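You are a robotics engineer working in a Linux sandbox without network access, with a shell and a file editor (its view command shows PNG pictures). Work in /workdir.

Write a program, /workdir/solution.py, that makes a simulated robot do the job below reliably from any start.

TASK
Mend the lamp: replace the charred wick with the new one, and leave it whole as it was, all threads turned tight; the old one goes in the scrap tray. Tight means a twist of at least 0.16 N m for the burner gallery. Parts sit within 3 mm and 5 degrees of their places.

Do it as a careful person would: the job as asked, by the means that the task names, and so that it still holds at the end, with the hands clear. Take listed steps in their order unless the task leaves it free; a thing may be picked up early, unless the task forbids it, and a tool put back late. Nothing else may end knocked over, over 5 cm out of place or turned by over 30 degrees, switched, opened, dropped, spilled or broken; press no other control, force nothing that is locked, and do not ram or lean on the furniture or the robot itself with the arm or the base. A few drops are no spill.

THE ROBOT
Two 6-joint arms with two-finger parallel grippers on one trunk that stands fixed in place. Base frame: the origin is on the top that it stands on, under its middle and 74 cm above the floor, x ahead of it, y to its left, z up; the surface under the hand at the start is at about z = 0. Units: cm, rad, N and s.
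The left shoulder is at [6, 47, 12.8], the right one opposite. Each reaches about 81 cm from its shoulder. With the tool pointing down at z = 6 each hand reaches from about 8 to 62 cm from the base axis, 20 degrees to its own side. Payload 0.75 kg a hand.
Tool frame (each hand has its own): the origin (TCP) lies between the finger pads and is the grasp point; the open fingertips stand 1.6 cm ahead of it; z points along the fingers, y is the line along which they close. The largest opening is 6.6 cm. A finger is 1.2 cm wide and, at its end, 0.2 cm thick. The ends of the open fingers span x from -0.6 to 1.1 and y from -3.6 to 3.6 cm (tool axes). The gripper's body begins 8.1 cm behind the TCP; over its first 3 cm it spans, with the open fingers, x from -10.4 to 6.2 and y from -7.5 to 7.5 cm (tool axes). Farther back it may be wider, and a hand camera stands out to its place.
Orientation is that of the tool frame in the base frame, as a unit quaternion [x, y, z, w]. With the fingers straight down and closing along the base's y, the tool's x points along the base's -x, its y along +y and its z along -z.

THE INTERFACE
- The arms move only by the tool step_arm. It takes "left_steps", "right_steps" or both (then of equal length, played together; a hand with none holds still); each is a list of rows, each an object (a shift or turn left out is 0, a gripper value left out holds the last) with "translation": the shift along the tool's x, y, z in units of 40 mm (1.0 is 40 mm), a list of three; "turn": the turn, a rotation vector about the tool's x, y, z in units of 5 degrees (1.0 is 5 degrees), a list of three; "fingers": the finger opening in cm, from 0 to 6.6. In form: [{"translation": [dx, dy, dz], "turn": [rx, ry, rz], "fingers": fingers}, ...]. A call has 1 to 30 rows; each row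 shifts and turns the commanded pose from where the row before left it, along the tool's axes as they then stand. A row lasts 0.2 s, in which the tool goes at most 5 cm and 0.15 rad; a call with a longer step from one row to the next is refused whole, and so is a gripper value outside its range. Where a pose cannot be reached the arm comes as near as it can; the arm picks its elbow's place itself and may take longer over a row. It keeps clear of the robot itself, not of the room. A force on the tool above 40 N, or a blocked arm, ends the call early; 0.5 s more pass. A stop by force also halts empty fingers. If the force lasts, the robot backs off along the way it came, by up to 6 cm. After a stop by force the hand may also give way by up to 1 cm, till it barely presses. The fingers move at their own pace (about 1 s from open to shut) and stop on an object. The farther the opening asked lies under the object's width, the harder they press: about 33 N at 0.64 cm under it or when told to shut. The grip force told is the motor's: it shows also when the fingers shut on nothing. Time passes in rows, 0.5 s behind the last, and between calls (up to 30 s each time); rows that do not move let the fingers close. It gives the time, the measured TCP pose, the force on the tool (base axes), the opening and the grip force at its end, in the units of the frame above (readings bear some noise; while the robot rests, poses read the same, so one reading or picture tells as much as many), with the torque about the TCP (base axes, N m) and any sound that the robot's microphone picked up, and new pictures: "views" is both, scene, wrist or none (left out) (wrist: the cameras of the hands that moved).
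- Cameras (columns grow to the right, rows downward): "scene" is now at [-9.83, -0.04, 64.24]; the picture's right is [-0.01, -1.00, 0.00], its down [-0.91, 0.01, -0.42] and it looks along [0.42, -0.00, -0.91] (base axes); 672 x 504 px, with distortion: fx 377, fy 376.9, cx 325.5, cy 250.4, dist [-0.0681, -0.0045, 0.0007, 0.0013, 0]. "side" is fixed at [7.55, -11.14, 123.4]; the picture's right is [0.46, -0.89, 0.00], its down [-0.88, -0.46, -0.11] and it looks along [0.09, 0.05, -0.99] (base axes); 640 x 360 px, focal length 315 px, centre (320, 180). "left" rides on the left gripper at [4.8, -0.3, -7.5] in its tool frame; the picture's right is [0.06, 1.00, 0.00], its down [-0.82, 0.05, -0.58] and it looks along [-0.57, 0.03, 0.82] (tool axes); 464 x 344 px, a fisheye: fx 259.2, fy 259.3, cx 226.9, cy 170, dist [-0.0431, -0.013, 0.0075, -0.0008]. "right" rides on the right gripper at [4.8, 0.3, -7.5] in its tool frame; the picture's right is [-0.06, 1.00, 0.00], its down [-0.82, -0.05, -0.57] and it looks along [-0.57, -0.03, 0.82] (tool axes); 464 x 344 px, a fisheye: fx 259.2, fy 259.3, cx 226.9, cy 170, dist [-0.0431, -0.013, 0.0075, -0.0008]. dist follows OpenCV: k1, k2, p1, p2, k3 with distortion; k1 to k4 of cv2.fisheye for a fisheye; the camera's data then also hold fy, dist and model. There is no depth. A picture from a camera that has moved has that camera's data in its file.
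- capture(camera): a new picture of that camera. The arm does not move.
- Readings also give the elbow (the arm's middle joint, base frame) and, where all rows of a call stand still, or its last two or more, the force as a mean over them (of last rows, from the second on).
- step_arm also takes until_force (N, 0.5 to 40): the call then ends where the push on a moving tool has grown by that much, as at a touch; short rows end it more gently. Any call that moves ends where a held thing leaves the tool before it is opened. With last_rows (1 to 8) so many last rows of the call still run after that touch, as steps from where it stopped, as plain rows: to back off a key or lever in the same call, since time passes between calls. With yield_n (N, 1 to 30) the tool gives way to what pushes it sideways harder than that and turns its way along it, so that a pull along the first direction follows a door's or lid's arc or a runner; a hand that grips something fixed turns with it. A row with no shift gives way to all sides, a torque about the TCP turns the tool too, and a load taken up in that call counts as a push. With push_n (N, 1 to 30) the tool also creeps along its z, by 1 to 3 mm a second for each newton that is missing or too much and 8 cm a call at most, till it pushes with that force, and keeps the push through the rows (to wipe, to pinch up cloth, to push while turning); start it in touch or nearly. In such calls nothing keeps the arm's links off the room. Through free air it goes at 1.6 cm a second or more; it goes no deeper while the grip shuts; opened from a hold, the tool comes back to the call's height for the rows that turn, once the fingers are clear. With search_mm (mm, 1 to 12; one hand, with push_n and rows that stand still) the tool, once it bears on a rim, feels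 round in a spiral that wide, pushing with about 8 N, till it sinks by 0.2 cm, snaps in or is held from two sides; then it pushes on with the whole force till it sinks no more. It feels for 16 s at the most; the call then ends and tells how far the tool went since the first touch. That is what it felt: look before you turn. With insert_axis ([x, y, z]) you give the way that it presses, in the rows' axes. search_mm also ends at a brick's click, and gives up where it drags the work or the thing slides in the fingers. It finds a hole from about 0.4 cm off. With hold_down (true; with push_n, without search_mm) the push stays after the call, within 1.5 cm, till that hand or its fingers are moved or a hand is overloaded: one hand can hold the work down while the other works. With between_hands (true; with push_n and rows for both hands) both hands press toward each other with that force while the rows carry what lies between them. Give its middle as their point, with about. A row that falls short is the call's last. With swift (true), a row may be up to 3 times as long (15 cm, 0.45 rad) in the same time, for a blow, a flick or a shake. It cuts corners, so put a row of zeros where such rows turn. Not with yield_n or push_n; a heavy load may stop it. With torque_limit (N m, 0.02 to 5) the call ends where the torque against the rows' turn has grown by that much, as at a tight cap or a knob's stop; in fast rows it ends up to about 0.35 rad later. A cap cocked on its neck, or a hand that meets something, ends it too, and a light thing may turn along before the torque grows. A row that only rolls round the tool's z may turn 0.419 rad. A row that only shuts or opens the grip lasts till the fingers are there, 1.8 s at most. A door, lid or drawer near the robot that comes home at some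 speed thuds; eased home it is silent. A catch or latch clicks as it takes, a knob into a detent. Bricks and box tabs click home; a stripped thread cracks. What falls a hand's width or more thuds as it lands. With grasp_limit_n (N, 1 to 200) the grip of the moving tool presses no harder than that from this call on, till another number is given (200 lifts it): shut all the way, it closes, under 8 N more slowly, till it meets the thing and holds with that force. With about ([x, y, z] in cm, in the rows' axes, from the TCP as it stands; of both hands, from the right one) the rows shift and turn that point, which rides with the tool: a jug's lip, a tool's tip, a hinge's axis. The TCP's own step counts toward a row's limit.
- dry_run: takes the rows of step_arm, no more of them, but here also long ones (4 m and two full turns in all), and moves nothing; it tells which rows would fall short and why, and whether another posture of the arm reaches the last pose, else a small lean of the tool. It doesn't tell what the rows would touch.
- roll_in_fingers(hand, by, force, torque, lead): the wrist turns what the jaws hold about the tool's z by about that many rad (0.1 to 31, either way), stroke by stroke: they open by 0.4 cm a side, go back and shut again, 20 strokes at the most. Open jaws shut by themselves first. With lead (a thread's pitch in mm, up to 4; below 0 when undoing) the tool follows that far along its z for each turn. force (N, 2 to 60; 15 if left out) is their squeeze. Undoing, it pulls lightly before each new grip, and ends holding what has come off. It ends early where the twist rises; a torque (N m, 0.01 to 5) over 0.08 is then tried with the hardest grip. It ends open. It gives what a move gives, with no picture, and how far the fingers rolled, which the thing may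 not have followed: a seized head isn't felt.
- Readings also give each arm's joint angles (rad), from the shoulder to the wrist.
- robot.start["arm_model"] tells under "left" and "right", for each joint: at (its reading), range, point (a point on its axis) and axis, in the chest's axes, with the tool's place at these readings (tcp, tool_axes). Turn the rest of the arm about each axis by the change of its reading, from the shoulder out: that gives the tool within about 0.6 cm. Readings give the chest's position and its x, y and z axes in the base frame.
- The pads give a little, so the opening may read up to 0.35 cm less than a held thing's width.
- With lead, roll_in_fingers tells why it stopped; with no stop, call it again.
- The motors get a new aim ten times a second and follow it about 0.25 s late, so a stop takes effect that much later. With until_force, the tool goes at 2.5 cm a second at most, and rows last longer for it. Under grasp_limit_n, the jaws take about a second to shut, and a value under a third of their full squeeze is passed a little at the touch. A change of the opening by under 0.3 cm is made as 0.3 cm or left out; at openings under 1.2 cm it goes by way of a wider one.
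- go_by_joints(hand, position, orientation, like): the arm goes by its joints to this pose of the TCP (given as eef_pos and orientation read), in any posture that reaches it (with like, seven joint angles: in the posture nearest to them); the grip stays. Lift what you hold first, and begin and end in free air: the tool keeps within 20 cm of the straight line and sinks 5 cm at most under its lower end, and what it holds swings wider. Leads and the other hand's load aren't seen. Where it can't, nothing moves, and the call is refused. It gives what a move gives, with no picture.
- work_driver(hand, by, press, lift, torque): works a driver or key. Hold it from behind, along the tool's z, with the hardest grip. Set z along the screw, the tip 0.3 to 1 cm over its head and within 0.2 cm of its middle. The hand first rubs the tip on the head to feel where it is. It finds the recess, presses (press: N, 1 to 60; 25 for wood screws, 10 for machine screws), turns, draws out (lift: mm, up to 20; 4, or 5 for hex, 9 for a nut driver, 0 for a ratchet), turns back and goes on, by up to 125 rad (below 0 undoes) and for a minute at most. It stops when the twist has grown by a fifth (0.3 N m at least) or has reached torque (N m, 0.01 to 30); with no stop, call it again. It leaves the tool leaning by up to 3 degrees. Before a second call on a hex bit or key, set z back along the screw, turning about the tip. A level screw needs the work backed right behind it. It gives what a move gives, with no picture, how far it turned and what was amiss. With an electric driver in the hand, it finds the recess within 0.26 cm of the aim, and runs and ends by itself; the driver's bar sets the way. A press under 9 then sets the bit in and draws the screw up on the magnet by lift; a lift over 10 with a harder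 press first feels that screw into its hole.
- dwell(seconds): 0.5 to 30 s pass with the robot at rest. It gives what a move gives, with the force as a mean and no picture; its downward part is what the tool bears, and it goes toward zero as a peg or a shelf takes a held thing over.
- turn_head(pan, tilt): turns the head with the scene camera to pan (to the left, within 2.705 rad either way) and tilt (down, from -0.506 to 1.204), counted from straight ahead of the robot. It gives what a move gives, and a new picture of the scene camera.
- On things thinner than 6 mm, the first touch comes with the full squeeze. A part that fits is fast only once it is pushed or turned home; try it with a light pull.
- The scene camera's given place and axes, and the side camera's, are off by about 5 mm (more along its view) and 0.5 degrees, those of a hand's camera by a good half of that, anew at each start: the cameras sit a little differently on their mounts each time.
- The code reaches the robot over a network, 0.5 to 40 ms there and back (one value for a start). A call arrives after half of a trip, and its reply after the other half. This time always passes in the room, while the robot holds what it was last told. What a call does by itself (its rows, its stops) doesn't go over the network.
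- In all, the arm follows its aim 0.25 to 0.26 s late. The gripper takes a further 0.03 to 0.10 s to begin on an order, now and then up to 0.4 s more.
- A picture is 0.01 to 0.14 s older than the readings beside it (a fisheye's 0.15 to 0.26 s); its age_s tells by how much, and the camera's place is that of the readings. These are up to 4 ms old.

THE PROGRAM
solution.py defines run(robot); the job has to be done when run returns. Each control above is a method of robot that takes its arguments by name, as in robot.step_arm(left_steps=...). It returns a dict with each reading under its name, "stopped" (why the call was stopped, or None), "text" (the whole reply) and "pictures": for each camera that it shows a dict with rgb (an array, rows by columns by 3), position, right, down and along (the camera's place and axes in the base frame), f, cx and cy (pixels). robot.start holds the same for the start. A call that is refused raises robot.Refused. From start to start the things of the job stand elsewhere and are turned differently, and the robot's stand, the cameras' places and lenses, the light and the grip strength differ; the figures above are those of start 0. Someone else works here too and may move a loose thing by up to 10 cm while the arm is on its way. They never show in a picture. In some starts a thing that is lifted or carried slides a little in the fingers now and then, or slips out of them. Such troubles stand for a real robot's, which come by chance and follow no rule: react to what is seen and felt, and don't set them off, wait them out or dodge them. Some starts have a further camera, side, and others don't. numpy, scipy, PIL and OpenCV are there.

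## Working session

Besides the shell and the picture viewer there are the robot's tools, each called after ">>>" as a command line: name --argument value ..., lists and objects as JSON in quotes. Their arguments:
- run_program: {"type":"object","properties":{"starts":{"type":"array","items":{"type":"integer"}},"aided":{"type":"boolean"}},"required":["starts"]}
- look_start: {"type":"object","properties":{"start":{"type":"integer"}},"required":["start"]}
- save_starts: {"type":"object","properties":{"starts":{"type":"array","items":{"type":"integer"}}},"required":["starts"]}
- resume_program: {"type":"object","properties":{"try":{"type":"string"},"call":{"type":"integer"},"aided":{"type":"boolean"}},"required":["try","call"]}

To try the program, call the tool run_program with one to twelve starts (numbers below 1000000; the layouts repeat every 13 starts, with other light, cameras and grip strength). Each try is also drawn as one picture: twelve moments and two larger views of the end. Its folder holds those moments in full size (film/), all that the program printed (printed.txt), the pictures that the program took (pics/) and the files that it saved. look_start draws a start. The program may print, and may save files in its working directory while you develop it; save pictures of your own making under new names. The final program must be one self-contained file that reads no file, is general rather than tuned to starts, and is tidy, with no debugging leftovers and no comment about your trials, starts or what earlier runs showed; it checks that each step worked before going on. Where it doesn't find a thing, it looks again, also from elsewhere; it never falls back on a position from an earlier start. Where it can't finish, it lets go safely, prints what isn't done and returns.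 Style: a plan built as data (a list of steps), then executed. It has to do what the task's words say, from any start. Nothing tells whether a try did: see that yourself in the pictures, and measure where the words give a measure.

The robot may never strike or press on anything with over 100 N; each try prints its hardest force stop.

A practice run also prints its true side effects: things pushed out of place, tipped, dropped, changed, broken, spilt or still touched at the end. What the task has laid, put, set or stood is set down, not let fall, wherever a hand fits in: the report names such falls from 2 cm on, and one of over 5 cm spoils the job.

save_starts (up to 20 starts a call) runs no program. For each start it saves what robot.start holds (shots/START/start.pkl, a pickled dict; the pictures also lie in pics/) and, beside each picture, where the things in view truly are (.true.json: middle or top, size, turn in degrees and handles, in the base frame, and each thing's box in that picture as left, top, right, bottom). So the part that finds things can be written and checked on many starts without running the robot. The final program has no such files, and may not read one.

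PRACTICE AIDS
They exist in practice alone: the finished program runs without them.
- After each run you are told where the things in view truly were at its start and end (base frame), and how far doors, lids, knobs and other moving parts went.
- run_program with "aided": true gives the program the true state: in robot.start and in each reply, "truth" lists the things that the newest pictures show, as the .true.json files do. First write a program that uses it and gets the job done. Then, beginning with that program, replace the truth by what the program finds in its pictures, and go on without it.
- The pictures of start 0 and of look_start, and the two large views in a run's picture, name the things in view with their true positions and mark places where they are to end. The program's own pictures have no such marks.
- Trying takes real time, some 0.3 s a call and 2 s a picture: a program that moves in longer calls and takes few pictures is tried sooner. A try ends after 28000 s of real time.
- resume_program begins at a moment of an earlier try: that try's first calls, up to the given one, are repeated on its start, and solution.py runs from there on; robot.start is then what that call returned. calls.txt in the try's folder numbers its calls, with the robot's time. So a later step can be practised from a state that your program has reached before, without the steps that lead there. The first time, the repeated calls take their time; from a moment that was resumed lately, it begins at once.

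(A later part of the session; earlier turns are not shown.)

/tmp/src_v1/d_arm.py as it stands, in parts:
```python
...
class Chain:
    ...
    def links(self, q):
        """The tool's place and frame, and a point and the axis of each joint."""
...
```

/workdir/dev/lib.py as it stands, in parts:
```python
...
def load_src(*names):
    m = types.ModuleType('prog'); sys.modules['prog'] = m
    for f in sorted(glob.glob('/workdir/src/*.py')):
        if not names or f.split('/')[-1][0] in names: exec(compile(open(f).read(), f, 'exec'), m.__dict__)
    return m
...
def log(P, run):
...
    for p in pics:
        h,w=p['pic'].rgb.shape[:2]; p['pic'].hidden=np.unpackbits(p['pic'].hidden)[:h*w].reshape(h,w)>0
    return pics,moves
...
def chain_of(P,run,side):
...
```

```bash
cd /workdir; cat src/e_room.py; sed -n 1,260p src/f_job.py
```

```text
# ---------------------------------------------------------------- room to move

# Upright cylinders (radius, bottom, top) round the lamp's axis and the robot's fixed parts.
BASE_BULK = [(6.3, 0, 9), (8.3, 7.5, 14)]
ARM_STAND = [(11.5, 0, 2), (7, 0, 17)]
TRUNK = [(5.5, 0, 6), (4.3, 0, 12)]
MAST_BALLS = np.vstack([np.linspace((0, 0, 10, 3), (-17.5, 0, 54, 3), 20), (-16, 0, 63, 10)])
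MARGINS = (3.0, 2.0, 1.0)                        # cm that a route keeps clear, best first
SWEEP = np.array([45, 45, 35, 15, 20, 5])        # about how many cm the hand sweeps for a rad of each joint


def bulk_of(shape, bottom=0.0):
    """Stacked cylinders (radius, bottom, top) that hold a shape."""
    cuts = np.linspace(0, shape.height, 4 if shape.radius > 4 else 2)
    radii, heights = shape.circles.T
    return [(radii[heights >= low - 1].max(), bottom + low, bottom + high) for low, high in zip(cuts, cuts[1:])]


def balls_of(shape, pose):
    """Points (balls without radius) round a shape in a pose."""
    points = [r * level(azimuth) + z * UP for r, low, high in bulk_of(shape)
              for z in np.linspace(low, high, 2 + int((high - low) / 3)) for azimuth in np.arange(0, 360, 360 / (6 + int(r)))]
    return np.c_[pose.foot + points @ frame_along(pose.axis).T, np.zeros(len(points))]


def prism(centre, yaw, half_width, section):
    """The sides of a prism that lies along a yaw; its section lists (depth, height) corners."""
    return ConvexHull([centre + along * level(yaw) + depth * level(yaw + 90) + height * UP
                       for along in (-half_width, half_width) for depth, height in section]).equations


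class Room:
    """What an arm has to keep clear of."""

    def __init__(self):
        self.cylinders, self.balls, self.hulls = np.array([(0, 0, *cylinder) for cylinder in TRUNK]), MAST_BALLS, []

    def add_cylinders(self, centre, cylinders):
        self.cylinders = np.vstack([self.cylinders] + [(*centre[:2], *cylinder) for cylinder in cylinders])

    def add_balls(self, centres, radii):
        self.balls = np.vstack([self.balls, np.c_[centres, radii]])

    def clearance(self, centres, radii, floor=True):
        """The least gap between a set of balls (or each of a batch of sets) and the room."""
        x, y, r, low, high = self.cylinders.T
        aside = np.hypot(centres[..., :1] - x, centres[..., 1:2] - y) - r
        over = np.maximum(low - centres[..., 2:], centres[..., 2:] - high)
        gaps = [(np.hypot(np.maximum(aside, 0), np.maximum(over, 0)) + np.minimum(np.maximum(aside, over), 0)).min(-1),
                (cdist(centres.reshape(-1, 3), self.balls[:, :3]) - self.balls[:, 3]).min(1).reshape(centres.shape[:-1])]
        gaps += [-depth_in(hull, centres) for hull in self.hulls] + [centres[..., 2]] * floor
        return (np.min(gaps, 0) - radii).min(-1)


def waypoints(chain, ends):
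    """Three sets of postures on a grid round the ends, with the tool held as at either end, or halfway."""
    places = chain.pose(ends)[0]
    headings, reaches = chain.heading(places), norm(flat(chain.shoulder) - places * [1, 1, 0], axis=1)
    grid = np.stack(np.meshgrid(np.r_[headings, headings.min() - 14:headings.max() + 15:10], np.r_[reaches, 22:57:7],
                                np.r_[places[:, 2] + 2, 12:45:5]), -1).reshape(-1, 3)
    stops = flat(chain.shoulder) + [reach * level(heading) + height * UP for heading, reach, height in grid]
    for model in np.linspace(*ends, 3):
        place, frame = chain.pose(model)
        swing = np.radians(grid[:, :1] - chain.heading(place))
        q, miss = chain.solve(stops, turn_by(swing * UP) @ frame, model + chain.sense * swing * np.eye(6)[0])
        yield q[miss < 0.3]


def shortest_route(sets, free):
    """Corners of a short free way from the first node of the first set to its second one, or None."""
    nodes = np.vstack(sets)
    lengths = [cdist(nodes * SWEEP, each * SWEEP) for each in sets if len(each)]
    near = np.hstack([np.argsort(np.argsort(block, axis=1), axis=1) < 24 for block in lengths])
    near[:, :2] = False
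    lengths = np.hstack(lengths)
    costs = csr_matrix((2 + lengths + lengths ** 2 / 30) * (near | near.T))
    for _ in range(200):
        onward, route = dijkstra(costs, indices=1, return_predecessors=True, limit=900)[1], [0]
        while onward[route[-1]] >= 0:
            route.append(onward[route[-1]])
        if route[-1] != 1:
            return None
        blocked = [(a, b) for a, b in zip(route, route[1:]) if not free(nodes[a], nodes[b])]
        for a, b in blocked:
            costs[a, b] = costs[b, a] = 999
        if not blocked:
            corners = [0]
            while corners[-1] != 1:
                corners.append(next(b for b in route[::-1] if free(nodes[corners[-1]], nodes[b])))
            return list(nodes[corners[1:]])
    return None


def plan_route(arm, goal, room, load):
    """Corners, in joint angles, by which the arm gets to the goal clear of the room."""
    chain, ends = arm.chain, np.array([arm.q, goal])

    def gaps(q):
        return room.clearance(*chain.balls(q, arm.opening, load))

    def free(a, b):
        path = np.linspace(a, b, int(norm((a - b) * SWEEP) / 1.5) + 2)
        need = np.min(end_gaps - 0.3 + 0.12 * cdist(chain.pose(path)[0], places), axis=1)
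        return (gaps(path) > np.minimum(need, margin)).all()

    places, end_gaps, margin = chain.pose(ends)[0], gaps(ends), MARGINS[0]
    if free(*ends):
        return [goal]
    sets = [(q, gaps(q)) for q in waypoints(chain, ends) if len(q)]
    for margin in MARGINS:
        corners = shortest_route([ends] + [q[gap > margin] for q, gap in sets], free)
        if corners:
            return corners
    raise Trouble(f'the {arm.side} arm finds no clear way to {np.round(places[1])}')


def eased_path(start, corners, pace):
    """Rows of joint angles through the corners, slowing down at each."""
    path = []
    for a, b in zip([start] + corners, corners):
        span = max(norm((b - a) * [50, 50, 40, 20, 25, 0]), 20 * abs(b - a)[5])
        shares = np.linspace(0, 1, int(1.5 * span / pace) + 2)[1:, None]
        path += list(a + shares ** 2 * (3 - 2 * shares) * (b - a))
    return path


# ---------------------------------------------------------------- the job

WORK_AREA = np.array([20.0, -10.0, 0.0])
CALIBRATION_VIEWS = [(15, 30, 8, 0), (15, 18, 22, 0), (11, 27, 25, 0), (8, 31, 15, 40), (6, 31, 15, -40)]
STAND_OFF = 6.0                         # cm back along the fingers, where the hand looks before it grips
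FOOT_TIP, FOOT_LEAN, FOOT_RADIUS, FOOT_HEIGHT = FINGER_EDGE[1] * [1, 0, 1], 58, 5.3, 1.0
STROKE = 150                            # degrees that the wrist rolls to either side
NUDGES = [(0, 0), (0, 0), (0.12, 0), (-0.12, 0), (0, 0.12), (0, -0.12)]


class Job:
    """What is known of the bench, and the steps of the job. The right hand works; the left one steadies the lamp."""

    def __init__(self, robot):
        self.robot = robot
        self.left, self.right = Arm(robot, 'left'), Arm(robot, 'right')
        self.left.other, self.right.other = self.right, self.left
        self.bench = self.lamp = self.tray = self.leaflet = self.holder = None
        self.mounted = [OLD_WICK, GALLERY, SPREADER, CHIMNEY, SHADE]
        self.loose = {}                          # part: its Pose on the bench
        self.held = self.in_hand = None          # the right hand's part, and its Pose in the tool frame
        self.steadied = None                     # the lamp's place and the left arm's order when that pressed

    # ------------------------------------------------------------ looking

    def scan(self, picture):
        """Find in a wide picture the things that are not known yet."""
        if self.lamp is None:
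            seen = sight(picture, WHOLE_LAMP, Pose(WORK_AREA, UP), 32, tilt=0.3)
            if seen.share < 0.7:
                return
            self.lamp = Pose(flat(seen.at(14)), UP)
        if self.bench is None:
            self.bench = find_bench(picture, self.lamp.foot)
        if self.leaflet is None:
            score, *where = find_pattern(picture, LEAFLET_PATTERN, WORK_AREA, 55, 0, range(-150, -29, 3), 0.7, self.bench)
            self.leaflet = where if score > 0.55 else None
        if self.tray is None:
            self.find_tray(picture, WORK_AREA, 40)
        lamp = [(self.lamp_shape(), self.lamp)]
        if NEW_WICK not in self.loose:
            seen = sight(picture, NEW_WICK.shape, Pose(WORK_AREA, UP), 42, lamp, tilt=0.3)
            if seen.share > 0.7:
                self.loose[NEW_WICK] = Pose(flat(seen.foot), UP)
        if self.holder is None:
            seen = sight(picture, HOLDER, Pose(self.lamp.foot + [0, 15, 0], UP), 25, lamp, tilt=0.3)
            self.holder = flat(seen.foot) if seen.share > 0.75 else None

    def find_tray(self, picture, centre, radius):
        score, *where = find_pattern(picture, TRAY_PATTERN, centre, radius, TRAY_FLOOR, range(0, 360, 8), 0.4, self.bench)
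        if score > 0.45:
            self.tray = where
        return score > 0.45

    def overviews(self):
        """New wide pictures, from one place after another."""
        yield Picture(self.robot.capture(camera='scene')['pictures']['scene'])
        if 'side' in self.robot.start['pictures']:
            yield Picture(self.robot.capture(camera='side')['pictures']['side'])
        for pan in (-0.6, 0.5, 0.0):
            yield Picture(self.robot.turn_head(pan=pan, tilt=1.15)['pictures']['scene'])

    def lamp_shape(self):
        return WHOLE_LAMP if SHADE in self.mounted else BASE

    def round_about(self, arm, but=None):
        """The (shape, pose) of the parts on the lamp and in the hand, which hide things in its pictures."""
        others = [(part.shape, self.pose_of(part)) for part in self.mounted if part is not but]
        if arm is self.right and self.held not in (None, but):
            others.append((self.held.shape, self.pose_of(self.held)))
        return others

    def pose_of(self, part):
        if part is self.held:
            return self.in_hand.out_of(*self.right.pose())
        return self.loose.get(part) or Pose(self.lamp.at(part.home), self.lamp.axis)

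    def see_lamp(self, arm, picture):
        """The lamp in a hand's picture, near where it was or else farther off."""
        others = [] if SHADE in self.mounted else self.round_about(arm)
        seen = fit_shape(picture, self.lamp_shape(), self.lamp, others, 12, tilt=1.5)
        for radius in (3, 12):
            if seen.share < 0.6 or seen.count < 80:
                seen = sight(picture, self.lamp_shape(), self.lamp, radius, others if radius < 5 else [], tilt=1.5)
        if seen.share < 0.5 or seen.count < 60:
            raise Trouble('the lamp is not seen where it stood')
        if arm is self.right:
            self.lamp = seen
        return seen

    def see_part(self, part, picture, radius=1.0, tilt=2.0):
        """A part near where it is thought to be, or None."""
        others = self.round_about(self.right, part) + [(BASE, self.lamp)]
        seen = sight(picture, part.shape, self.pose_of(part), radius, others, (0, -0.4, 0.4), tilt)
        return seen if seen.share > 0.55 and seen.count > 25 else None

    def see_held(self, picture):
        """Check that the part is still in the hand, and measure how it sits there."""
        part = self.held
        if self.right.opening < part.width - 0.8:
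            raise Trouble(f'the {part.name} has slipped out of the fingers')
        seen = self.see_part(part, picture, tilt=4.0)
        if seen:
            self.in_hand = seen.into(*self.right.pose())

    # ------------------------------------------------------------ getting about

    def room(self, arm, but=()):
        room = Room()
        for each in (self.left, self.right):
            room.add_cylinders(each.chain.shoulder, ARM_STAND)
        room.add_balls(*arm.other.chain.balls(arm.other.q, arm.other.opening))
        if self.lamp and 'lamp' not in but:
            room.add_cylinders(self.lamp.at(13), BASE_BULK)
            for part in self.mounted:
                room.add_cylinders(self.lamp.at(13), bulk_of(part.shape, part.home))
        for part, pose in self.loose.items():
            if part not in but:
                room.add_cylinders(pose.foot, bulk_of(part.shape))
        if self.holder is not None:
            room.add_cylinders(self.holder, bulk_of(HOLDER))
        room.hulls = [prism(*where, *size) for where, size in ((self.leaflet, LEAFLET_PRISM), (self.tray, TRAY_PRISM)) if where]
        return room

    def load(self, arm):
        return balls_of(self.held.shape, self.in_hand) if self.held and arm is self.right else ()

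    def travel(self, arm, place, frame):
        goal, miss = arm.chain.posture(place, frame)
        if miss > 0.3:
            raise Trouble(f'the {arm.side} arm cannot reach {np.round(place)}')
        arm.follow(eased_path(arm.q, plan_route(arm, goal, self.room(arm), self.load(arm)), 2.5))

    def stand_clear(self, arm):
        self.travel(arm, flat(arm.chain.shoulder) + [24, 0, 36], tool_frame(0, 20))

    def ease(self, arm, places, frames, room, floor=True):
        """How well poses suit an arm: their clearance in cm, less if it is stretched or its wrist straight."""
        q, miss = arm.chain.posture(places, frames)
        gap = room.clearance(*arm.chain.balls(q, OPEN), floor)
        stretch = norm(places - 20 * frames[..., 2] - arm.chain.shoulder, axis=-1)
        merit = np.minimum(gap, 3) - 0.5 * np.maximum(stretch - 56, 0) - 8 * np.maximum(0.3 - np.abs(q[..., 4]), 0)
        return np.where(miss < 0.3, merit, -99)

    def hand_for(self, foot, axis, swing=0.0):
        """The tool's pose that puts the held part's foot there, along that axis."""
        lean = np.degrees(np.arctan2(-self.in_hand.axis[0], -self.in_hand.axis[2]))
        frame = tool_frame(self.right.chain.heading(foot) + swing, lean)
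        frame = turn_onto(frame @ self.in_hand.axis, axis) @ frame
        return foot - frame @ self.in_hand.foot, frame

    def way_to(self, part, pose):
        """The frame in which the hand best takes a part, so that it also gets it over the lamp."""
        arm, options = self.right, []
        room = self.room(arm, [part, 'lamp'] if part in self.mounted else [part])
        for rank, lean in enumerate(part.leans):
            over = tool_frame(arm.chain.heading(self.lamp.foot), lean)
            high = self.ease(arm, self.lamp.at(part.entry + 1.5 + part.grip) - over @ part.bite, over, Room(), False)
            for swing in (0, -20, 20, -40, 40, -65, 65, -90, 90):
                frame = turn_onto(UP, pose.axis) @ tool_frame(arm.chain.heading(pose.foot) + swing, lean)
                places = pose.at(part.grip) - frame @ part.bite - np.outer([0, STAND_OFF], frame[:, 2])
                merit = min(high, self.ease(arm, places, np.array([frame] * 2), room, False).min())
                options.append((merit - 0.25 * rank - 0.012 * abs(swing), merit, frame))
        _, merit, frame = max(options, key=lambda option: option[0])
        if merit < -2:
            raise Trouble(f'the hand cannot get at the {part.name}')
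        return frame

    def way_to_foot(self):
        """The pose from which the left hand best reaches for the lamp's foot."""
        arm, options = self.left, []
        room = self.room(arm, ['lamp'])
        for swing in range(-40, 41, 8):
            azimuth = arm.chain.heading(self.lamp.foot) + swing
            frame, inward = tool_frame(azimuth, FOOT_LEAN), level(azimuth)
            places = flat(self.lamp.foot) + [FOOT_HEIGHT * UP - FOOT_RADIUS * inward, 4 * UP - 10 * inward] - frame @ FOOT_TIP
            merit = self.ease(arm, places, np.array([frame] * 2), room, False).min()
            options.append((merit - 0.015 * abs(swing), places[1], frame))
        return max(options, key=lambda option: option[0])[1:]

    def free_spot(self):
        """A place on the bench for the held part that is in the way of nothing still to be done."""
        arm, part = self.right, self.held
        headings, reaches = np.stack(np.meshgrid(np.arange(15, 130, 2.5), np.arange(20, 66, 1.5)), 0).reshape(2, -1)
        turns = turn_by(np.radians(headings)[:, None] * UP)
        spots = flat(arm.chain.shoulder) + reaches[:, None] * turns[..., 0]
        room, needed = self.room(arm), self.room(arm)
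        needed.add_cylinders(self.lamp.foot, [(9, 0, 11), (13, 11, 40)])
        needed.add_balls(*self.left.chain.balls(self.left.chain.posture(*self.way_to_foot())[0], OPEN))
        visits = [self.tray[0]] + [pose.foot for other, pose in self.loose.items() if other is NEW_WICK]
        for centre in visits:
            needed.add_cylinders(centre, [(5, 0, 5), (11, 5, 40)])
        body = balls_of(part.shape, Pose(np.zeros(3), UP))
        merit = np.minimum(needed.clearance(spots[:, None] + body[:, :3], 0, False), 3)
        merit = np.minimum(merit, depth_in(self.bench, spots) - part.shape.radius)
        keep = merit > 0
        spots, turns, reaches, merit = spots[keep], turns[keep], reaches[keep], merit[keep]
        ahead = flat(arm.chain.shoulder) + [40, 0, 0]
        place, frame = self.hand_for(ahead, UP)
        places, frames = spots + turns @ (place - ahead), turns @ frame
        for shift in (0, 6 * UP, -STAND_OFF * frames[..., 2]) if len(spots) else ():
            merit = np.minimum(merit, self.ease(arm, places + shift, frames, room, False))
        if not (merit > 0.3).any():
            raise Trouble(f'there is no room for the {part.name}')
        apart = np.minimum(cdist(spots, visits).min(1), 35)
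        return spots[np.argmax(merit + 0.003 * part.shape.height * apart - 0.005 * np.abs(reaches - 42) - 99 * (merit <= 0.3))]

    # ------------------------------------------------------------ taking and leaving parts

    def locate(self, part, picture):
        """Where a part is, by a close picture; None if it is not there."""
        if part in self.mounted:
            self.see_lamp(self.right, picture)
            seen = self.see_part(part, picture, 0.5)
            home = self.pose_of(part)
            return seen if seen and part in (SHADE, CHIMNEY, GALLERY) else home
        seen = self.see_part(part, picture, 2.0) or self.see_part(part, picture, 12.0)
        if seen:
            self.loose[part] = Pose(seen.at(part.grip) - part.grip * UP, UP)
            return self.loose[part]
        return None

    def approach(self, part):
        """Bring the open hand before a part; its pose as seen from there, and the frame to take it in."""
        arm = self.right
        for _ in range(4):
            expected = self.pose_of(part)
            frame = self.way_to(part, expected)
            self.travel(arm, expected.at(part.grip) - frame @ part.bite - STAND_OFF * frame[:, 2], frame)
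            pose = self.locate(part, arm.look())
            if pose is None:
                self.search_for(part)
            elif norm(pose.at(part.grip) - expected.at(part.grip)) < 2:
                return pose, turn_onto(expected.axis, pose.axis) @ frame
        raise Trouble(f'the {part.name} does not stay where it is seen')

    def search_for(self, part):
        raise Trouble(f'the {part.name} is not found')

    def grip(self, part, place, frame):
        """Close the hand on a part, coming along the fingers."""
        arm = self.right
        arm.move(place - 2.5 * frame[:, 2], frame, within=0.15)
        arm.move(place, frame, pace=0.5, within=0.1)
        arm.jaws(0, part.squeeze)
        if abs(arm.opening - part.width) > 0.45:
            found = arm.opening
            self.let_go()
            raise Trouble(f'the jaws read {found} cm on the {part.name}')

    def let_go(self):
        arm = self.right
        arm.relax()
        arm.jaws(OPEN)
        self.held = None
        place, frame = arm.pose()
        arm.move(place - 2.5 * frame[:, 2], frame, pace=0.5)
        arm.move(place - STAND_OFF * frame[:, 2], frame)

    def fetch(self, part):
```

```bash
cd /workdir; sed -n 260,540p src/f_job.py; cat dev/harness.py dev/mk.sh dev/lib.py dev/mv.py dev/show.py
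```

```text
    def fetch(self, part):
        """Take a part, wherever it is, and lift it clear."""
        if self.held is part:
            return
        pose, frame = self.approach(part)
        self.grip(part, pose.at(part.grip) - frame @ part.bite, frame)
        self.lift(part, pose)

    def lift(self, part, pose):
        arm = self.right
        place, frame = arm.pose()
        self.held, self.in_hand = part, pose.into(place, frame)
        self.loose.pop(part, None)
        rise, axis = 2.5, UP
        if part in self.mounted:
            self.mounted.remove(part)
            rise, axis = part.entry + 1.5 - part.home, self.lamp.axis
            if arm.feel(place, frame, axis, -9, 0.7, lag=2.2) < 0.7:
                self.mounted.append(part)
                self.let_go()
                raise Trouble(f'the {part.name} does not come off')
        for height in np.linspace(0, rise, int(rise / 2.6) + 2)[1:]:
            arm.move(place + height * axis, frame, pace=0.5, within=0.2)
        self.see_held(arm.look())

    def set_down(self, spot):
        """Stand the held part on a spot, by touch."""
        arm, part = self.right, self.held
        self.travel(arm, *self.hand_for(spot + 3.5 * UP, UP))
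        self.see_held(arm.look())
        place, frame = self.hand_for(spot, UP)
        arm.move(place + 1.5 * UP, frame, within=0.4)
        if arm.feel(place, frame, -UP, -1.0, 1.5) < -1.2:
            arm.move(place + 3.5 * UP, frame)
            raise Trouble(f'something is in the way of the {part.name}')
        self.loose[part] = self.pose_of(part)
        self.let_go()

    def line_up(self, part):
        """Bring the held part over the lamp's axis, both measured in the same picture."""
        arm = self.right
        self.travel(arm, *self.hand_for(self.lamp.at(part.entry + 1.8), self.lamp.axis))
        for _ in range(3):
            picture = arm.look()
            self.see_held(picture)
            if part is not SHADE:
                self.see_lamp(arm, picture)
            place, frame = self.hand_for(self.lamp.at(part.entry + 1.5), self.lamp.axis)
            off = norm(place - arm.pose()[0])
            arm.move(place, frame, pace=0.6, within=0.12)
            if off < 0.7:
                break

    def seat(self, part, rest):
        """Lower the held part onto the lamp till its foot rests at that height; where it catches, try again."""
        arm = self.right
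        for nudge in NUDGES:
            self.line_up(part)
            over = arm.pose()
            place, frame = self.hand_for(self.lamp.at(rest) + flat(nudge), self.lamp.axis)
            if arm.feel(place, frame, -self.lamp.axis, rest - part.entry - 0.3, 0.6) > -0.5:
                return
            arm.move(*over, pace=0.5, learn=False)
        raise Trouble(f'the {part.name} catches on its way down')

    def check_seated(self, part, picture):
        self.see_lamp(self.right, picture)
        seen, home = self.see_part(part, picture), self.pose_of(part)
        if seen:
            off, tilt = norm(seen.at(part.grip) - home.at(part.grip)), degrees_between(seen.axis, home.axis)
            print(f'  the {part.name} sits {10 * off:.1f} mm and {tilt:.1f} degrees from its place')

    def stroke(self, sense, foot_height):
        """Take the gallery with the wrist rolled right back; yields the poses that turn it, 10 degrees apart."""
        arm = self.right
        self.steady_lamp()
        for _ in range(2):
            frame = turn_onto(UP, self.lamp.axis) @ tool_frame(arm.chain.heading(self.lamp.foot), 0, -sense * STROKE)
            self.travel(arm, self.lamp.at(foot_height + GALLERY.grip + STAND_OFF), frame)
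            before = self.lamp
            if norm(self.see_lamp(arm, arm.look()).at(12) - before.at(12)) < 1.5:
                break
        self.grip(GALLERY, self.lamp.at(foot_height + GALLERY.grip), turn_onto(frame[:, 2], -self.lamp.axis) @ frame)
        place, frame = arm.pose()
        return lambda angle: (place - sense * THREAD_PITCH * angle / 360 * self.lamp.axis,
                              frame @ turn_by(np.radians(sense * angle) * UP))

    # ------------------------------------------------------------ the steps

    def survey(self):
        self.scan(Picture(self.robot.start['pictures']['scene']))
        for arm in (self.left, self.right):
            arm.jaws(OPEN)
            self.stand_clear(arm)
        for picture in self.overviews():
            self.scan(picture)
            if self.lamp and self.tray and NEW_WICK in self.loose:
                return
        raise Trouble('the lamp, the scrap tray and the new wick are not all found')

    def calibrate(self, side):
        """Look at the lamp from several sides to learn how the arm truly stands."""
        arm, views, landmark = getattr(self, side), [], self.lamp.at(18)
        for back, height, lean, roll in CALIBRATION_VIEWS:
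            heading = arm.chain.heading(landmark)
            frame = tool_frame(heading, lean, roll)
            places = flat(landmark) + height * UP - np.outer(back + np.arange(0, 12, 2), level(heading))
            fine = self.ease(arm, places, np.array([frame] * len(places)), self.room(arm)) > 2
            if not fine.any():
                continue
            self.travel(arm, places[fine.argmax()], frame)
            picture = arm.look()
            if not views:
                arm.find_mount(picture)
                picture = arm.placed(picture)
            seen = sight(picture, WHOLE_LAMP, Pose(flat(landmark), UP), 4 if views else 7, (), (0, -1.5, 1.5), 6)
            if seen.share < 0.6:
                continue
            views.append((arm.q, Pose(seen.at(18), seen.axis).into(*arm.pose())))
            found = arm.calibrate(views, landmark)
        if len(views) < 3:
            raise Trouble(f'the {side} camera does not see the lamp')
        if arm is self.right:
            self.lamp = Pose(flat(found), UP)
        self.stand_clear(arm)

    def steady_lamp(self):
        """Press the left fingertips on the lamp's foot, unless they still do."""
        arm = self.left
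        if self.steadied and norm(self.steadied[0] - self.lamp.at(12)) < 0.6 and self.steadied[1] is arm.order:
            return
        self.free_lamp()
        place, frame = self.way_to_foot()
        inward = flat(frame[:, 2]) / norm(frame[:2, 2])
        self.travel(arm, place, frame)
        seen = self.see_lamp(arm, arm.look())
        arm.jaws(0)
        place = seen.at(FOOT_HEIGHT) - FOOT_RADIUS * inward - frame @ FOOT_TIP
        self.steadied = (self.lamp.at(12), None)
        arm.move(place + 1.2 * UP, frame, within=0.15)
        past = arm.feel(place, frame, -UP, -0.6, 0.8)
        if abs(past) > 0.6:
            raise Trouble("the left fingers do not meet the lamp's foot")
        arm.follow([arm.chain.solve(place - (past + 1.0) * UP - 0.3 * inward, frame, arm.q)[0]], learn=False)
        self.steadied = (self.lamp.at(12), arm.order)

    def free_lamp(self):
        arm = self.left
        if self.steadied:
            self.steadied = None
            place, frame = arm.pose()
            arm.move(place + UP, frame, pace=0.5, learn=False)
            arm.move(place + 3 * UP - 5 * flat(frame[:, 2]), frame)
            arm.jaws(OPEN)

    def leave_lamp(self):
        self.free_lamp()
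        self.stand_clear(self.left)

    def put_aside(self, part):
        if part in self.mounted and part in (SPREADER, OLD_WICK):
            self.steady_lamp()
        self.fetch(part)
        self.set_down(self.free_spot())
        if not self.locate(part, self.right.look()):
            raise Trouble(f'the {part.name} does not stand where it was put')

    def unscrew(self, part):
        """Turn the gallery off its thread, and lift it."""
        arm, risen = self.right, 0.0
        for count in range(1, 9):
            turned_by = self.stroke(-1, part.home + risen)
            for angle in range(30, 2 * STROKE + 1, 30):
                arm.follow(arm.line(*turned_by(angle), 1.5), learn=False)
            risen = min(risen + THREAD_PITCH * 2 * STROKE / 360, THREAD_PITCH * THREAD_TURNS)
            if count * 2 * STROKE > 360 * THREAD_TURNS + 60:
                if arm.feel(*arm.pose(), self.lamp.axis, -9, 0.5, lag=0.6) > 0.5:
                    place = arm.pose()[0]
                    return self.lift(part, Pose(place - part.grip * self.lamp.axis, self.lamp.axis))
            self.let_go()
        raise Trouble('the gallery does not come off its thread')

    def scrap(self, part):
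        self.steady_lamp()
        self.fetch(part)
        self.set_down(self.tray[0] + TRAY_FLOOR * UP)

    def put_on(self, part):
        self.fetch(part)
        self.seat(part, part.home + THREAD_PITCH * THREAD_TURNS * (part is GALLERY))
        if part is SPREADER:
            self.snap_home()
        self.mounted.append(part)
        self.let_go()
        self.check_seated(part, self.right.look())

    def snap_home(self):
        arm = self.right
        arm.heard = ''
        place, frame = arm.pose()
        for depth in np.arange(0.5, 2.6, 0.2):
            arm.follow([arm.chain.solve(place - depth * self.lamp.axis, frame, arm.q)[0]], learn=False)
            if arm.heard or arm.force[2] > 32:
                break
        if not arm.heard:
            raise Trouble('the flame spreader does not snap home')

    def tighten(self, part):
        """Screw the gallery down till the twist has grown by TIGHT."""
        arm, risen, running = self.right, THREAD_PITCH * THREAD_TURNS, []
        for _ in range(8):
            turned_by, angle, twist = self.stroke(1, part.home + risen), 0, 0.0
            while angle < 2 * STROKE and twist < TIGHT:
                angle += 10 if twist < 0.1 else 3
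                arm.follow(arm.line(*turned_by(angle), 1.5), learn=False)
                if twist < 0.1:
                    running.append(arm.torque @ self.lamp.axis)
                twist = arm.torque @ self.lamp.axis - min(np.median(running), 0.2)
            risen = max(risen - THREAD_PITCH * angle / 360, 0)
            self.let_go()
            if twist >= TIGHT:
                print(f'  the gallery is tight at {twist:.2f} N m')
                return self.check_seated(part, arm.look())
        raise Trouble('the gallery does not get tight')

    def finish(self):
        self.stand_clear(self.right)

    def give_up(self):
        pass


PLAN = [
    ('find the things', Job.survey),
    ('gauge the right arm', Job.calibrate, 'right'),
    ('gauge the left arm', Job.calibrate, 'left'),
    ('take the shade off', Job.put_aside, SHADE),
    ('take the chimney off', Job.put_aside, CHIMNEY),
    ("hold the lamp's foot", Job.steady_lamp),
    ('pull the flame spreader out', Job.put_aside, SPREADER),
    ('unscrew the burner gallery', Job.unscrew, GALLERY),
    ('put the burner gallery aside', Job.put_aside, GALLERY),
    ('put the charred wick in the scrap tray', Job.scrap, OLD_WICK),
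    ('fit the new wick', Job.put_on, NEW_WICK),
    ('put the burner gallery on', Job.put_on, GALLERY),
    ('screw the burner gallery tight', Job.tighten, GALLERY),
    ('press the flame spreader in', Job.put_on, SPREADER),
    ("let go of the lamp's foot", Job.leave_lamp),
    ('put the chimney on', Job.put_on, CHIMNEY),
    ('put the shade on', Job.put_on, SHADE),
    ('check the lamp and stand clear', Job.finish),
]
ATTEMPTS = 1


def carry_out(job, title, action, *arguments):
    """Do one step, with fresh attempts where it fails; tells whether it is done."""
    print(title)
    for _ in range(ATTEMPTS):
        try:
            action(job, *arguments)
            return True
        except (Trouble, job.robot.Refused) as trouble:
            print(f'  {trouble}')
    return False


def run(robot):
    job = Job(robot)
    for index, step in enumerate(PLAN):
        if not carry_out(job, *step):
            job.give_up()
            print('NOT DONE:', '; '.join(title for title, *_ in PLAN[index:]))
            return
    print('The lamp is mended.')


# ======================= dev harness (not part of the final program) =======================
import pickle, sys, types, io, traceback, time as _time
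np.set_printoptions(precision=2, suppress=True, linewidth=220)
_m = types.ModuleType('prog'); sys.modules['prog'] = _m
for _k, _c in list(globals().items()):
    if isinstance(_c, type) and _c.__module__ == __name__:
        _c.__module__ = 'prog'; setattr(_m, _k, _c)
_PARTS = {p.name: p for p in (SHADE, CHIMNEY, SPREADER, GALLERY, OLD_WICK, NEW_WICK)}
_TN = {'shade': 'lamp shade', 'chimney': 'lamp chimney'}
_D = dict(pics=[], moves=[], step='', truth={}, quiet=0)
class _Robot:
    def __init__(self, robot, n): self._r, self.n, self.start, self.Refused = robot, n, robot.start, robot.Refused
    def __getattr__(self, k):
        if k.startswith('_'): raise AttributeError(k)
        def call(**kw):
            self.n += 1
            r = getattr(self._r, k)(**kw); _D['r'] = r
            if r.get('pictures'): _D['truth'] = {t['name']: t for t in r.get('truth') or []}
            if r.get('stopped') or r.get('heard'): print(f"     [{self.n}] t={r.get('t')} {k} stopped={r.get('stopped')} heard={r.get('heard')}")
            return r
        return call
def _name(shape):
    return 'lamp' if shape in (BASE, WHOLE_LAMP) else 'holder' if shape is HOLDER else next((p.name for p in _PARTS.values() if p.shape is shape), '?')
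def _report(kind, picture, shape, pose, s):
    n = _name(shape); t = _D['truth'].get('lamp base' if n == 'lamp' else _TN.get(n, n)); h = 7 if n == 'lamp' else shape.height/2
    tr = f" | err {s.at(h)-t['centre']} true tilt {t['tilt']}" if t else ''
    print(f"     {kind} #{len(_D['pics'])-1} {n}: at {s.at(h)} moved {s.at(h)-pose.at(h)} tilt {np.degrees(s.axis[:2])} n={s.count} share={s.share:.2f}{tr}")
    if _D['pics'] and picture.rgb is _D['pics'][-1]['pic'].rgb: _D['pics'][-1]['fits'].append((n, shape is WHOLE_LAMP, s, picture.place, picture.frame))
_sight, _fit = sight, fit_shape
def sight(picture, shape, pose, *a, **k):
    _D['quiet'] += 1; s = _sight(picture, shape, pose, *a, **k); _D['quiet'] -= 1
    _report(f'sight{a[0]}', picture, shape, pose, s); return s
def fit_shape(picture, shape, pose, *a, **k):
    s = _fit(picture, shape, pose, *a, **k)
    if not _D['quiet']: _report('fit', picture, shape, pose, s)
    return s
_pattern = find_pattern
def find_pattern(*a):
    r = _pattern(*a); print('     pattern', 'tray' if a[1] is TRAY_PATTERN else 'leaflet', round(float(r[0]), 2), r[1], r[2]); return r
def _wrap(cls, name, after):
    f = getattr(cls, name)
    def g(self, *a, **k):
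        r = f(self, *a, **k); after(self, r, *a, **k); return r
    setattr(cls, name, g)
def _looked(self, pic):
    job = _D['job']; small = copy.copy(pic)
    _D['pics'].append(dict(pic=small, side=self.side, step=_D['step'], truth=_D['truth'], fits=[], tool=self.pose(), mount=self.mount, call=self.robot.n,
                           held=job.held and job.held.name, mounted=[p.name for p in job.mounted]))
_wrap(Arm, 'look', _looked)
_wrap(Arm, 'move', lambda s, r, place, *a, **k: VERBOSE and print(f"     {s.side} move {place} err {(s.pose()[0]-place)*10} mm F {s.force}"))
_wrap(Arm, 'jaws', lambda s, r, *a: print(f"     {s.side} jaws {a} -> {s.opening} F {s.force}"))
_wrap(Arm, 'feel', lambda s, r, goal, frame, way, *a, **k: print(f"     [{s.robot.n}] {s.side} feel {a} {k} past {r:.2f} off {(s.pose()[0]-goal-r*way)*10} mm F {s.force} w {s.opening}"))
_wrap(Arm, 'calibrate', lambda s, r, *a: print(f"     calib {np.degrees(s.errors)} {r}"))
_wrap(Arm, 'find_mount', lambda s, r, *a: print(f"     mount {s.mount[0]}"))
_wrap(Job, 'free_spot', lambda s, r: print(f"     spot {r}"))
_wrap(Job, 'travel', lambda s, r, arm, place, frame: print(f"     [{s.robot.n}] {arm.side} travel {place} z {frame[:, 2]} q {np.degrees(arm.q).round()} err {arm.pose()[0]-place}"))
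_follow = Arm.follow
def _follow_logged(self, path, learn=True):
    q0, fr = self.q, self.friction.copy(); _follow(self, path, learn)
    _D['moves'].append(dict(side=self.side, step=_D['step'], q0=q0, aim=path[-1], n=len(path), q=self.q, order=self.order, fr=fr, F=self.force, T=self.torque, learn=learn, call=self.robot.n, held=bool(_D['job'].held), t=_D['r']['t']))
Arm.follow = _follow_logged
class _P(pickle.Pickler):
    def persistent_id(self, o): return o.name if isinstance(o, Part) else 'robot' if isinstance(o, _Robot) else None
def run(robot):
    first = 0
    if RESUME:
        n, first, blob = pickle.load(open(RESUME, 'rb')); robot = _Robot(robot, n)
        u = pickle.Unpickler(io.BytesIO(blob)); u.persistent_load = lambda k: robot if k == 'robot' else _PARTS[k]; job = u.load()
    else:
        robot = _Robot(robot, 0); _D['truth'] = {t['name']: t for t in robot.start.get('truth') or []}; job = Job(robot)
    _D['job'] = job
    try:
        for index, step in list(enumerate(PLAN))[first:LAST]:
            _D['step'] = step[0]; b = io.BytesIO(); _P(b).dump(job); pickle.dump((robot.n, index, b.getvalue()), open(f'state_{index}.pkl', 'wb'))
            print(f"== {index} at call {robot.n} t={_D.get('r', {}).get('t')} cpu={_time.process_time():.0f}: ", end='')
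            if not carry_out(job, *step):
                job.give_up(); print('NOT DONE from', index); return
        print('ALL DONE', robot.n)
    except Exception:
        print(traceback.format_exc())
    finally:
        for p in _D['pics']: p['pic'].hidden = np.packbits(p['pic'].hidden)
        pickle.dump((_D['pics'], _D['moves']), open('log.pkl', 'wb'))
#!/bin/bash
# usage: mk.sh [final | RESUME-path|- [LAST [VERBOSE]]]
cd /workdir
if [ "$1" = final ]; then cat src/*.py > solution.py; exit; fi
R=None; [ -n "$1" ] && [ "$1" != - ] && R="'/workdir/runs/$1'"
{ cat src/*.py; echo; echo "RESUME, LAST, VERBOSE = $R, ${2:-None}, ${3:-0}"; cat dev/harness.py; } > solution.py
"""offline helpers: load src modules into one namespace, convert old logs"""
import sys, glob, pickle, json, types, numpy as np, cv2
np.set_printoptions(precision=2, suppress=True, linewidth=200)
def load_src(*names):
    m = types.ModuleType('prog'); sys.modules['prog'] = m
    for f in sorted(glob.glob('/workdir/src/*.py')):
        if not names or f.split('/')[-1][0] in names: exec(compile(open(f).read(), f, 'exec'), m.__dict__)
    return m
def montage(ims, cols, out='/workdir/view/a.png'):
    h=max(i.shape[0] for i in ims); w=max(i.shape[1] for i in ims); rows=(len(ims)+cols-1)//cols
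    M=np.zeros((rows*h,cols*w,3),np.uint8)
    for k,i in enumerate(ims): M[k//cols*h:k//cols*h+i.shape[0],k%cols*w:k%cols*w+i.shape[1]]=i
    cv2.imwrite(out,M)
def label(im,t):
    im=np.ascontiguousarray(im); cv2.putText(im,t,(5,16),0,.5,(0,255,255),1,cv2.LINE_AA); return im
def draw(P, pic, items, S=1.0, crop=None, text=''):
    """items: (shape,pose[,others]); crop: half size in px round the first item"""
    im = cv2.resize(pic.rgb[..., ::-1], None, fx=S, fy=S, interpolation=cv2.INTER_CUBIC); c=None
    for it in items:
        e = P.outline(pic, *it); e = e.only(pic.shows(e.pixels))
        if not len(e.points): continue
        if c is None: c=(e.pixels.min(0)+e.pixels.max(0))/2
        tg, g = P.seek_edges(pic.blurred(.6), e, 2); good=(g>0)&(np.linalg.norm(tg-e.pixels,axis=1)<1)
        for p, k in zip(e.pixels, good):
            cv2.circle(im, tuple(np.round(((p+.5)*S-.5)*16).astype(int)), 14, (255, 0, 255) if k else (0, 0, 255), -1, cv2.LINE_AA, 4)
    if crop and c is not None:
        x0,y0=np.clip(c-crop,0,pic.size-2*crop); im=im[int(y0*S):int((y0+2*crop)*S),int(x0*S):int((x0+2*crop)*S)]
    return label(im[::-1, ::-1].copy() if pic.fisheye else im, text)
def old(P, run):
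    sys.path.insert(0,'/workdir/dev'); import sol
    out=[]
    for tag,c in pickle.load(open(glob.glob(f'/workdir/runs/{run:03d}_*')[0]+'/log.pkl','rb')):
        p=P.Picture(dict(rgb=c.rgb,position=c.p,right=c.R[:,0],down=c.R[:,1],along=c.R[:,2],f=c.f[0],fy=c.f[1],cx=c.c[0],cy=c.c[1],model=c.model,dist=c.k))
        if getattr(c,'mask',None) is not None: p.hidden=c.mask
        p.truth={t['name']:t for t in (getattr(c,'truth',None) or [])}; p.tag=tag; p.mount=getattr(c,'mount',None); p.width=getattr(c,'width',None); p.id=f'{run}/{len(out)}'
        out.append(p)
    return out
def bundle(P, profs, views, sig, reaches=(6,4,3,2,2)):
    """views: [pic,pose,others]"""
    key=sorted({(p[0],p[1]) for pr in profs for p in pr}); V0=np.array(key,float); V=V0.copy()
    S=np.array([sig(*k) if k[0]>0 else (1e-4,1e-4) for k in key],float)
    cur=lambda d: [[(round(float(V[key.index(p[:2])][0]),d),round(float(V[key.index(p[:2])][1]),d))+tuple(p[2:]) for p in pr] for pr in profs]
    segs=[(key.index(a[:2]),key.index(b[:2])) for pr in profs for a,b in zip(pr,pr[1:])]
    for reach in reaches:
        sh=P.Shape(*cur(4)); n=len(V)*2
        H=np.diag(1/S.ravel()**2); b=((V0-V)/S**2).ravel(); shares=[]
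        for v in views:
            pic=v[0]; v[1]=pose=P.fit_shape(pic,sh,v[1],v[2],reach,**(v[3] if len(v)>3 else {})); shares.append(pose.share)
            if pose.count<8: continue
            e=P.outline(pic,sh,pose,v[2]); e=e.only(pic.shows(e.pixels)); tg,g=P.seek_edges(pic.blurred(.6),e,reach)
            X=e.points; G=np.stack([((pic.pixels(X+1e-3*a)-e.pixels)*e.normals).sum(1)*1e3 for a in np.eye(3)],1)
            F=P.frame_along(pose.axis); Y=X-pose.foot; Jp=np.c_[G,np.cross(Y,G)@F[:,:2]]; Gl=G@F; L=Y@F
            r=np.linalg.norm(L[:,:2],axis=1); gr=(Gl[:,:2]*L[:,:2]).sum(1)/r; rz=np.c_[r,L[:,2]]
            A=V[[s[0] for s in segs]]; B=V[[s[1] for s in segs]]
            u=np.clip(((rz[:,None]-A)*(B-A)).sum(-1)/np.maximum(((B-A)**2).sum(-1),1e-9),0,1); d=np.linalg.norm(A+u[...,None]*(B-A)-rz[:,None],axis=-1); k=d.argmin(1)
            Js=np.zeros((len(X),n))
            for i,kk in enumerate(k):
                for j,a in zip(segs[kk],(1-u[i,kk],u[i,kk])): Js[i,2*j]+=a*gr[i]; Js[i,2*j+1]+=a*Gl[i,2]
            res=((tg-e.pixels)*e.normals).sum(1); w=np.minimum(g/8,1)/(1+(res/max(.7,reach/2))**2)
            pr=np.r_[.1,.1,.1,[1/np.radians(v[3].get('tilt',5) if len(v)>3 else 5)**2]*2]
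            Ap=(Jp.T*w)@Jp+np.diag(pr); Bp=(Jp.T*w)@Js; K=np.linalg.solve(Ap,Bp)
            H+=(Js.T*w)@Js-Bp.T@K; b+=(Js.T*w)@res-K.T@((Jp.T*w)@res)
        V=V+np.linalg.solve(H,b).reshape(-1,2)
        print(reach,'share',np.round(np.mean(shares),3),end='; ')
    sd=np.sqrt(np.diag(np.linalg.inv(H))).reshape(-1,2); print()
    for pr in profs: print('  '.join(f"({V[key.index(p[:2])][0]:.2f}±{sd[key.index(p[:2])][0]:.2f},{V[key.index(p[:2])][1]:.2f}±{sd[key.index(p[:2])][1]:.2f})" for p in pr))
    print(cur(2)); return cur(3)
def rdir(run):
    r,_,s=str(run).partition('/'); return glob.glob(f'/workdir/runs/{int(r):03d}_start{s or "*"}')[0]
def log(P, run):
    d=rdir(run); pics,moves=pickle.load(open(d+'/log.pkl','rb'))
    for p in pics:
        h,w=p['pic'].rgb.shape[:2]; p['pic'].hidden=np.unpackbits(p['pic'].hidden)[:h*w].reshape(h,w)>0
    return pics,moves
def shape_of(P,n,whole=False):
    return P.WHOLE_LAMP if whole else P.BASE if n=='lamp' else P.HOLDER if n=='holder' else {p.name:p.shape for p in (P.SHADE,P.CHIMNEY,P.SPREADER,P.GALLERY,P.OLD_WICK,P.NEW_WICK)}[n]
def chain_of(P,run,side):
    s=int(rdir(run).split('start')[-1]); return P.Chain(pickle.load(open(f'/workdir/shots/{s if s<33 else 0}/start.pkl','rb')),side)
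from lib import *
P=load_src(); run=sys.argv[1]; _,moves=log(P,run); a,b=int(sys.argv[2]),int(sys.argv[3]); ch={s:chain_of(P,run,s) for s in ('left','right')}
for m in moves:
    if a<=m['call']<=b:
        c=ch[m['side']]; p=c.pose(m['q'])[0]; print(m['call'],m['side'][0],m['n'],'at',p,'lag',((p-c.pose(m['aim'])[0])*10).round(1),'ord',((p-c.pose(m['order'])[0])*10).round(0),'dq',((m['q']-m['aim'])*1e3).round(0).astype(int),'F',m['F'].round(1),'T',m['T'])
from lib import *
P=load_src(); run=sys.argv[1]; pics,_=log(P,run); ims=[]
ids=[int(a) for a in sys.argv[2:]]; S=1.5 if len(ids)<=4 else 1.0
for i in ids:
    p=pics[i]; pic=p['pic']; last={}
    for n,whole,s,place,frame in p['fits']: last[n]=(shape_of(P,n,whole),s); pic=pic.seen_from(place,frame)
    items=[(sh,s,[o for m,o in last.items() if m!=n]) for n,(sh,s) in last.items()]
    ims.append(draw(P,pic,items,S,None,f"{i} {p['step'][:26]}"))
montage(ims,2 if len(ids)<=4 else 3)
```

```bash
cd /workdir/dev; cat > k1.py <<'E'
from lib import *
P=load_src()
for run in ['36/2','36/4','36/5','36/9','36/10','36/12']:
    _,moves=log(P,run)
    for side in ('right','left'):
        c=chain_of(P,run,side); A=[];B=[]
        for m in moves:
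            if m['side']!=side: continue
            tcp,tool,pts,ax=c.links(m['q']); J=np.c_[np.cross(ax,(tcp-pts)/100),ax]
            A.append(m['q']-m['order']); B.append(J@np.r_[m['F'],m['T']])
        A=np.array(A);B=np.array(B); out=[]
        for j in range(6):
            X=np.c_[A[:,j],np.ones(len(A))]; k=np.linalg.lstsq(X,B[:,j],rcond=None)[0]; r=B[:,j]-X@k
            out.append(f"{k[0]:6.1f} {k[1]:5.2f} ±{r.std():.2f}/{B[:,j].std():.2f}")
        print(run,side[0],' | '.join(out))
E
python k1.py; ls /workdir/runs | tail -15; cat /workdir/runs/036_start1/printed.txt | grep -n "== 5" -A40 | cut -c1-220
```

```text
36/2 r   26.4 -0.00 ±0.25/0.29 |  120.4 -0.21 ±1.28/1.83 |  165.4 -2.30 ±1.34/2.27 |    4.8  0.05 ±0.15/0.16 |  -19.2 -0.01 ±1.03/1.04 |    5.3 -0.01 ±0.09/0.10
36/2 l   -8.7 -0.10 ±0.72/0.73 |  177.8 -1.34 ±1.10/2.24 |  151.9 -0.46 ±1.09/1.72 |    1.9  0.07 ±0.49/0.49 |   41.6 -0.39 ±1.25/1.27 |    6.5 -0.03 ±0.07/0.08
36/4 r   27.2  0.02 ±0.21/0.25 |   92.6 -1.03 ±1.71/2.02 |  208.9  0.46 ±1.74/2.62 |    6.2  0.06 ±0.15/0.16 |  -36.9 -0.07 ±1.54/1.56 |    9.8 -0.01 ±0.09/0.11
36/4 l    4.1  0.18 ±0.53/0.53 |  118.9  0.08 ±1.69/2.02 |  109.9 -0.29 ±1.38/1.89 |    2.6 -0.07 ±0.30/0.30 |   57.7  0.30 ±1.10/1.15 |    1.2 -0.01 ±0.09/0.09
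36/5 r   13.3 -0.03 ±0.23/0.24 |   75.5 -0.41 ±1.70/1.95 |  217.3 -1.58 ±1.79/2.67 |    3.4  0.06 ±0.15/0.15 |  -53.3 -0.15 ±1.73/1.76 |    5.3 -0.05 ±0.08/0.09
36/5 l   -2.9 -0.02 ±0.35/0.35 |  178.5  0.61 ±1.42/1.99 |  141.3 -0.15 ±1.23/2.01 |    6.9  0.07 ±0.17/0.19 |  -37.1 -0.09 ±1.09/1.11 |    2.1  0.03 ±0.09/0.10
36/9 r   19.9 -0.07 ±0.22/0.24 |   73.5 -0.49 ±1.40/1.65 |  169.3  1.53 ±1.58/2.25 |    4.3  0.04 ±0.16/0.16 |  -51.8  0.38 ±1.27/1.32 |    7.7 -0.07 ±0.11/0.12
36/9 l   -4.7  0.11 ±0.23/0.23 |  199.3 -1.21 ±1.11/2.01 |  239.1 -0.92 ±0.96/1.77 |    4.0 -0.00 ±0.12/0.13 |   25.1 -0.19 ±1.01/1.02 |    0.5 -0.01 ±0.08/0.08
36/10 r   10.5 -0.00 ±0.25/0.27 |   92.5 -0.94 ±1.42/1.74 |  210.1 -2.33 ±1.41/2.43 |    3.1  0.08 ±0.14/0.15 |  -10.6 -0.03 ±1.23/1.23 |    6.0 -0.09 ±0.09/0.10
36/10 l   16.3  0.13 ±0.31/0.33 |  211.9 -1.13 ±1.13/2.38 |  241.8 -1.03 ±1.10/1.98 |    3.8  0.03 ±0.16/0.16 |   18.3 -0.09 ±1.13/1.14 |   -0.5 -0.01 ±0.06/0.06
36/12 r   24.6 -0.08 ±0.23/0.26 |   91.1 -1.03 ±1.54/1.84 |  204.3 -0.82 ±1.96/2.57 |    2.8  0.04 ±0.14/0.14 |    2.2 -0.39 ±1.62/1.62 |    8.6 -0.07 ±0.09/0.10
36/12 l   -4.5 -0.00 ±0.37/0.37 |  133.9  0.60 ±1.46/2.05 |  157.5 -0.96 ±1.09/1.73 |    7.7  0.05 ±0.13/0.17 |   -0.1  0.04 ±1.09/1.09 |   -0.5  0.02 ±0.07/0.07
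033_start0
034_start0
035_start0
036_start1
036_start10
036_start11
036_start12
036_start2
036_start3
036_start4
036_start5
036_start6
036_start7
036_start8
036_start9
73:== 5 at call 112 t=242.7 cpu=21: hold the lamp's foot
74-     [115] left travel [14.32  3.66  5.65] z [ 0.16 -0.83 -0.53] q [ 79.  10. 138.   4. -28.  -5.] err [ 0.59  0.22 -0.33]
75-     fit #18 lamp: at [16.79 -6.79  6.98] moved [0.4  0.3  0.04] tilt [-0.28  0.11] n=307 share=0.67 | err [-0.31  0.11 -0.02] true tilt 0
76-     left jaws (0,) -> 0.0 F [0.21 4.67 2.53]
77-     [130] left feel (-0.6, 0.8) {} past 0.02 off [ 1.25 -1.18  0.  ] mm F [-1.12  8.54  9.36] w 0.0
78-== 6 at call 131 t=277.3 cpu=22: pull the flame spreader out
79-     [132] right travel [16.04 -8.4  21.51] z [ 0.06  0.25 -0.97] q [76. -3. 97.  0. 68.  2.] err [-0.16 -0.08  0.35]
80-     fit #19 lamp: at [16.37 -7.07  6.96] moved [-0.02  0.02  0.02] tilt [0.3  0.39] n=415 share=0.97 | err [-0.73 -0.17 -0.04] true tilt 0
81-     sight0.5 #19 flame spreader: at [16.23 -7.54 14.42] moved [-0.18 -0.51  0.61] tilt [-0.44 -0.24] n=70 share=0.61 | err [-0.87 -0.64  0.52] true tilt 0
82-     right jaws (0, 200) -> 3.38 F [-0.02 -4.47  1.28]
83-     [150] right feel (-9, 0.7) {'lag': 2.2} past 0.73 off [-1.37 -7.04  0.06] mm F [ -1.92  -7.4  -21.87] w 3.38
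84-     sight1.0 #20 flame spreader: at [16.07 -7.75 16.39] moved [-0.26 -0.71 -0.19] tilt [0.95 1.75] n=78 share=0.63 | err [-0.93 -0.75 -0.21] true tilt 2
85-     spot [ 29.67 -40.66   0.  ]
86-     [163] t=330.0 step_arm stopped=stopped in row 4 (right hand): the force on the tool passed its limit at 40 N (the readings are from after the stop); the commanded pose is now the measured one heard=None
87-  the right arm was stopped: stopped in row 4 (right hand): the force on the tool passed its limit at 40 N (the readings are from after the stop); the commanded pose is now the measured one
88-NOT DONE from 6
```

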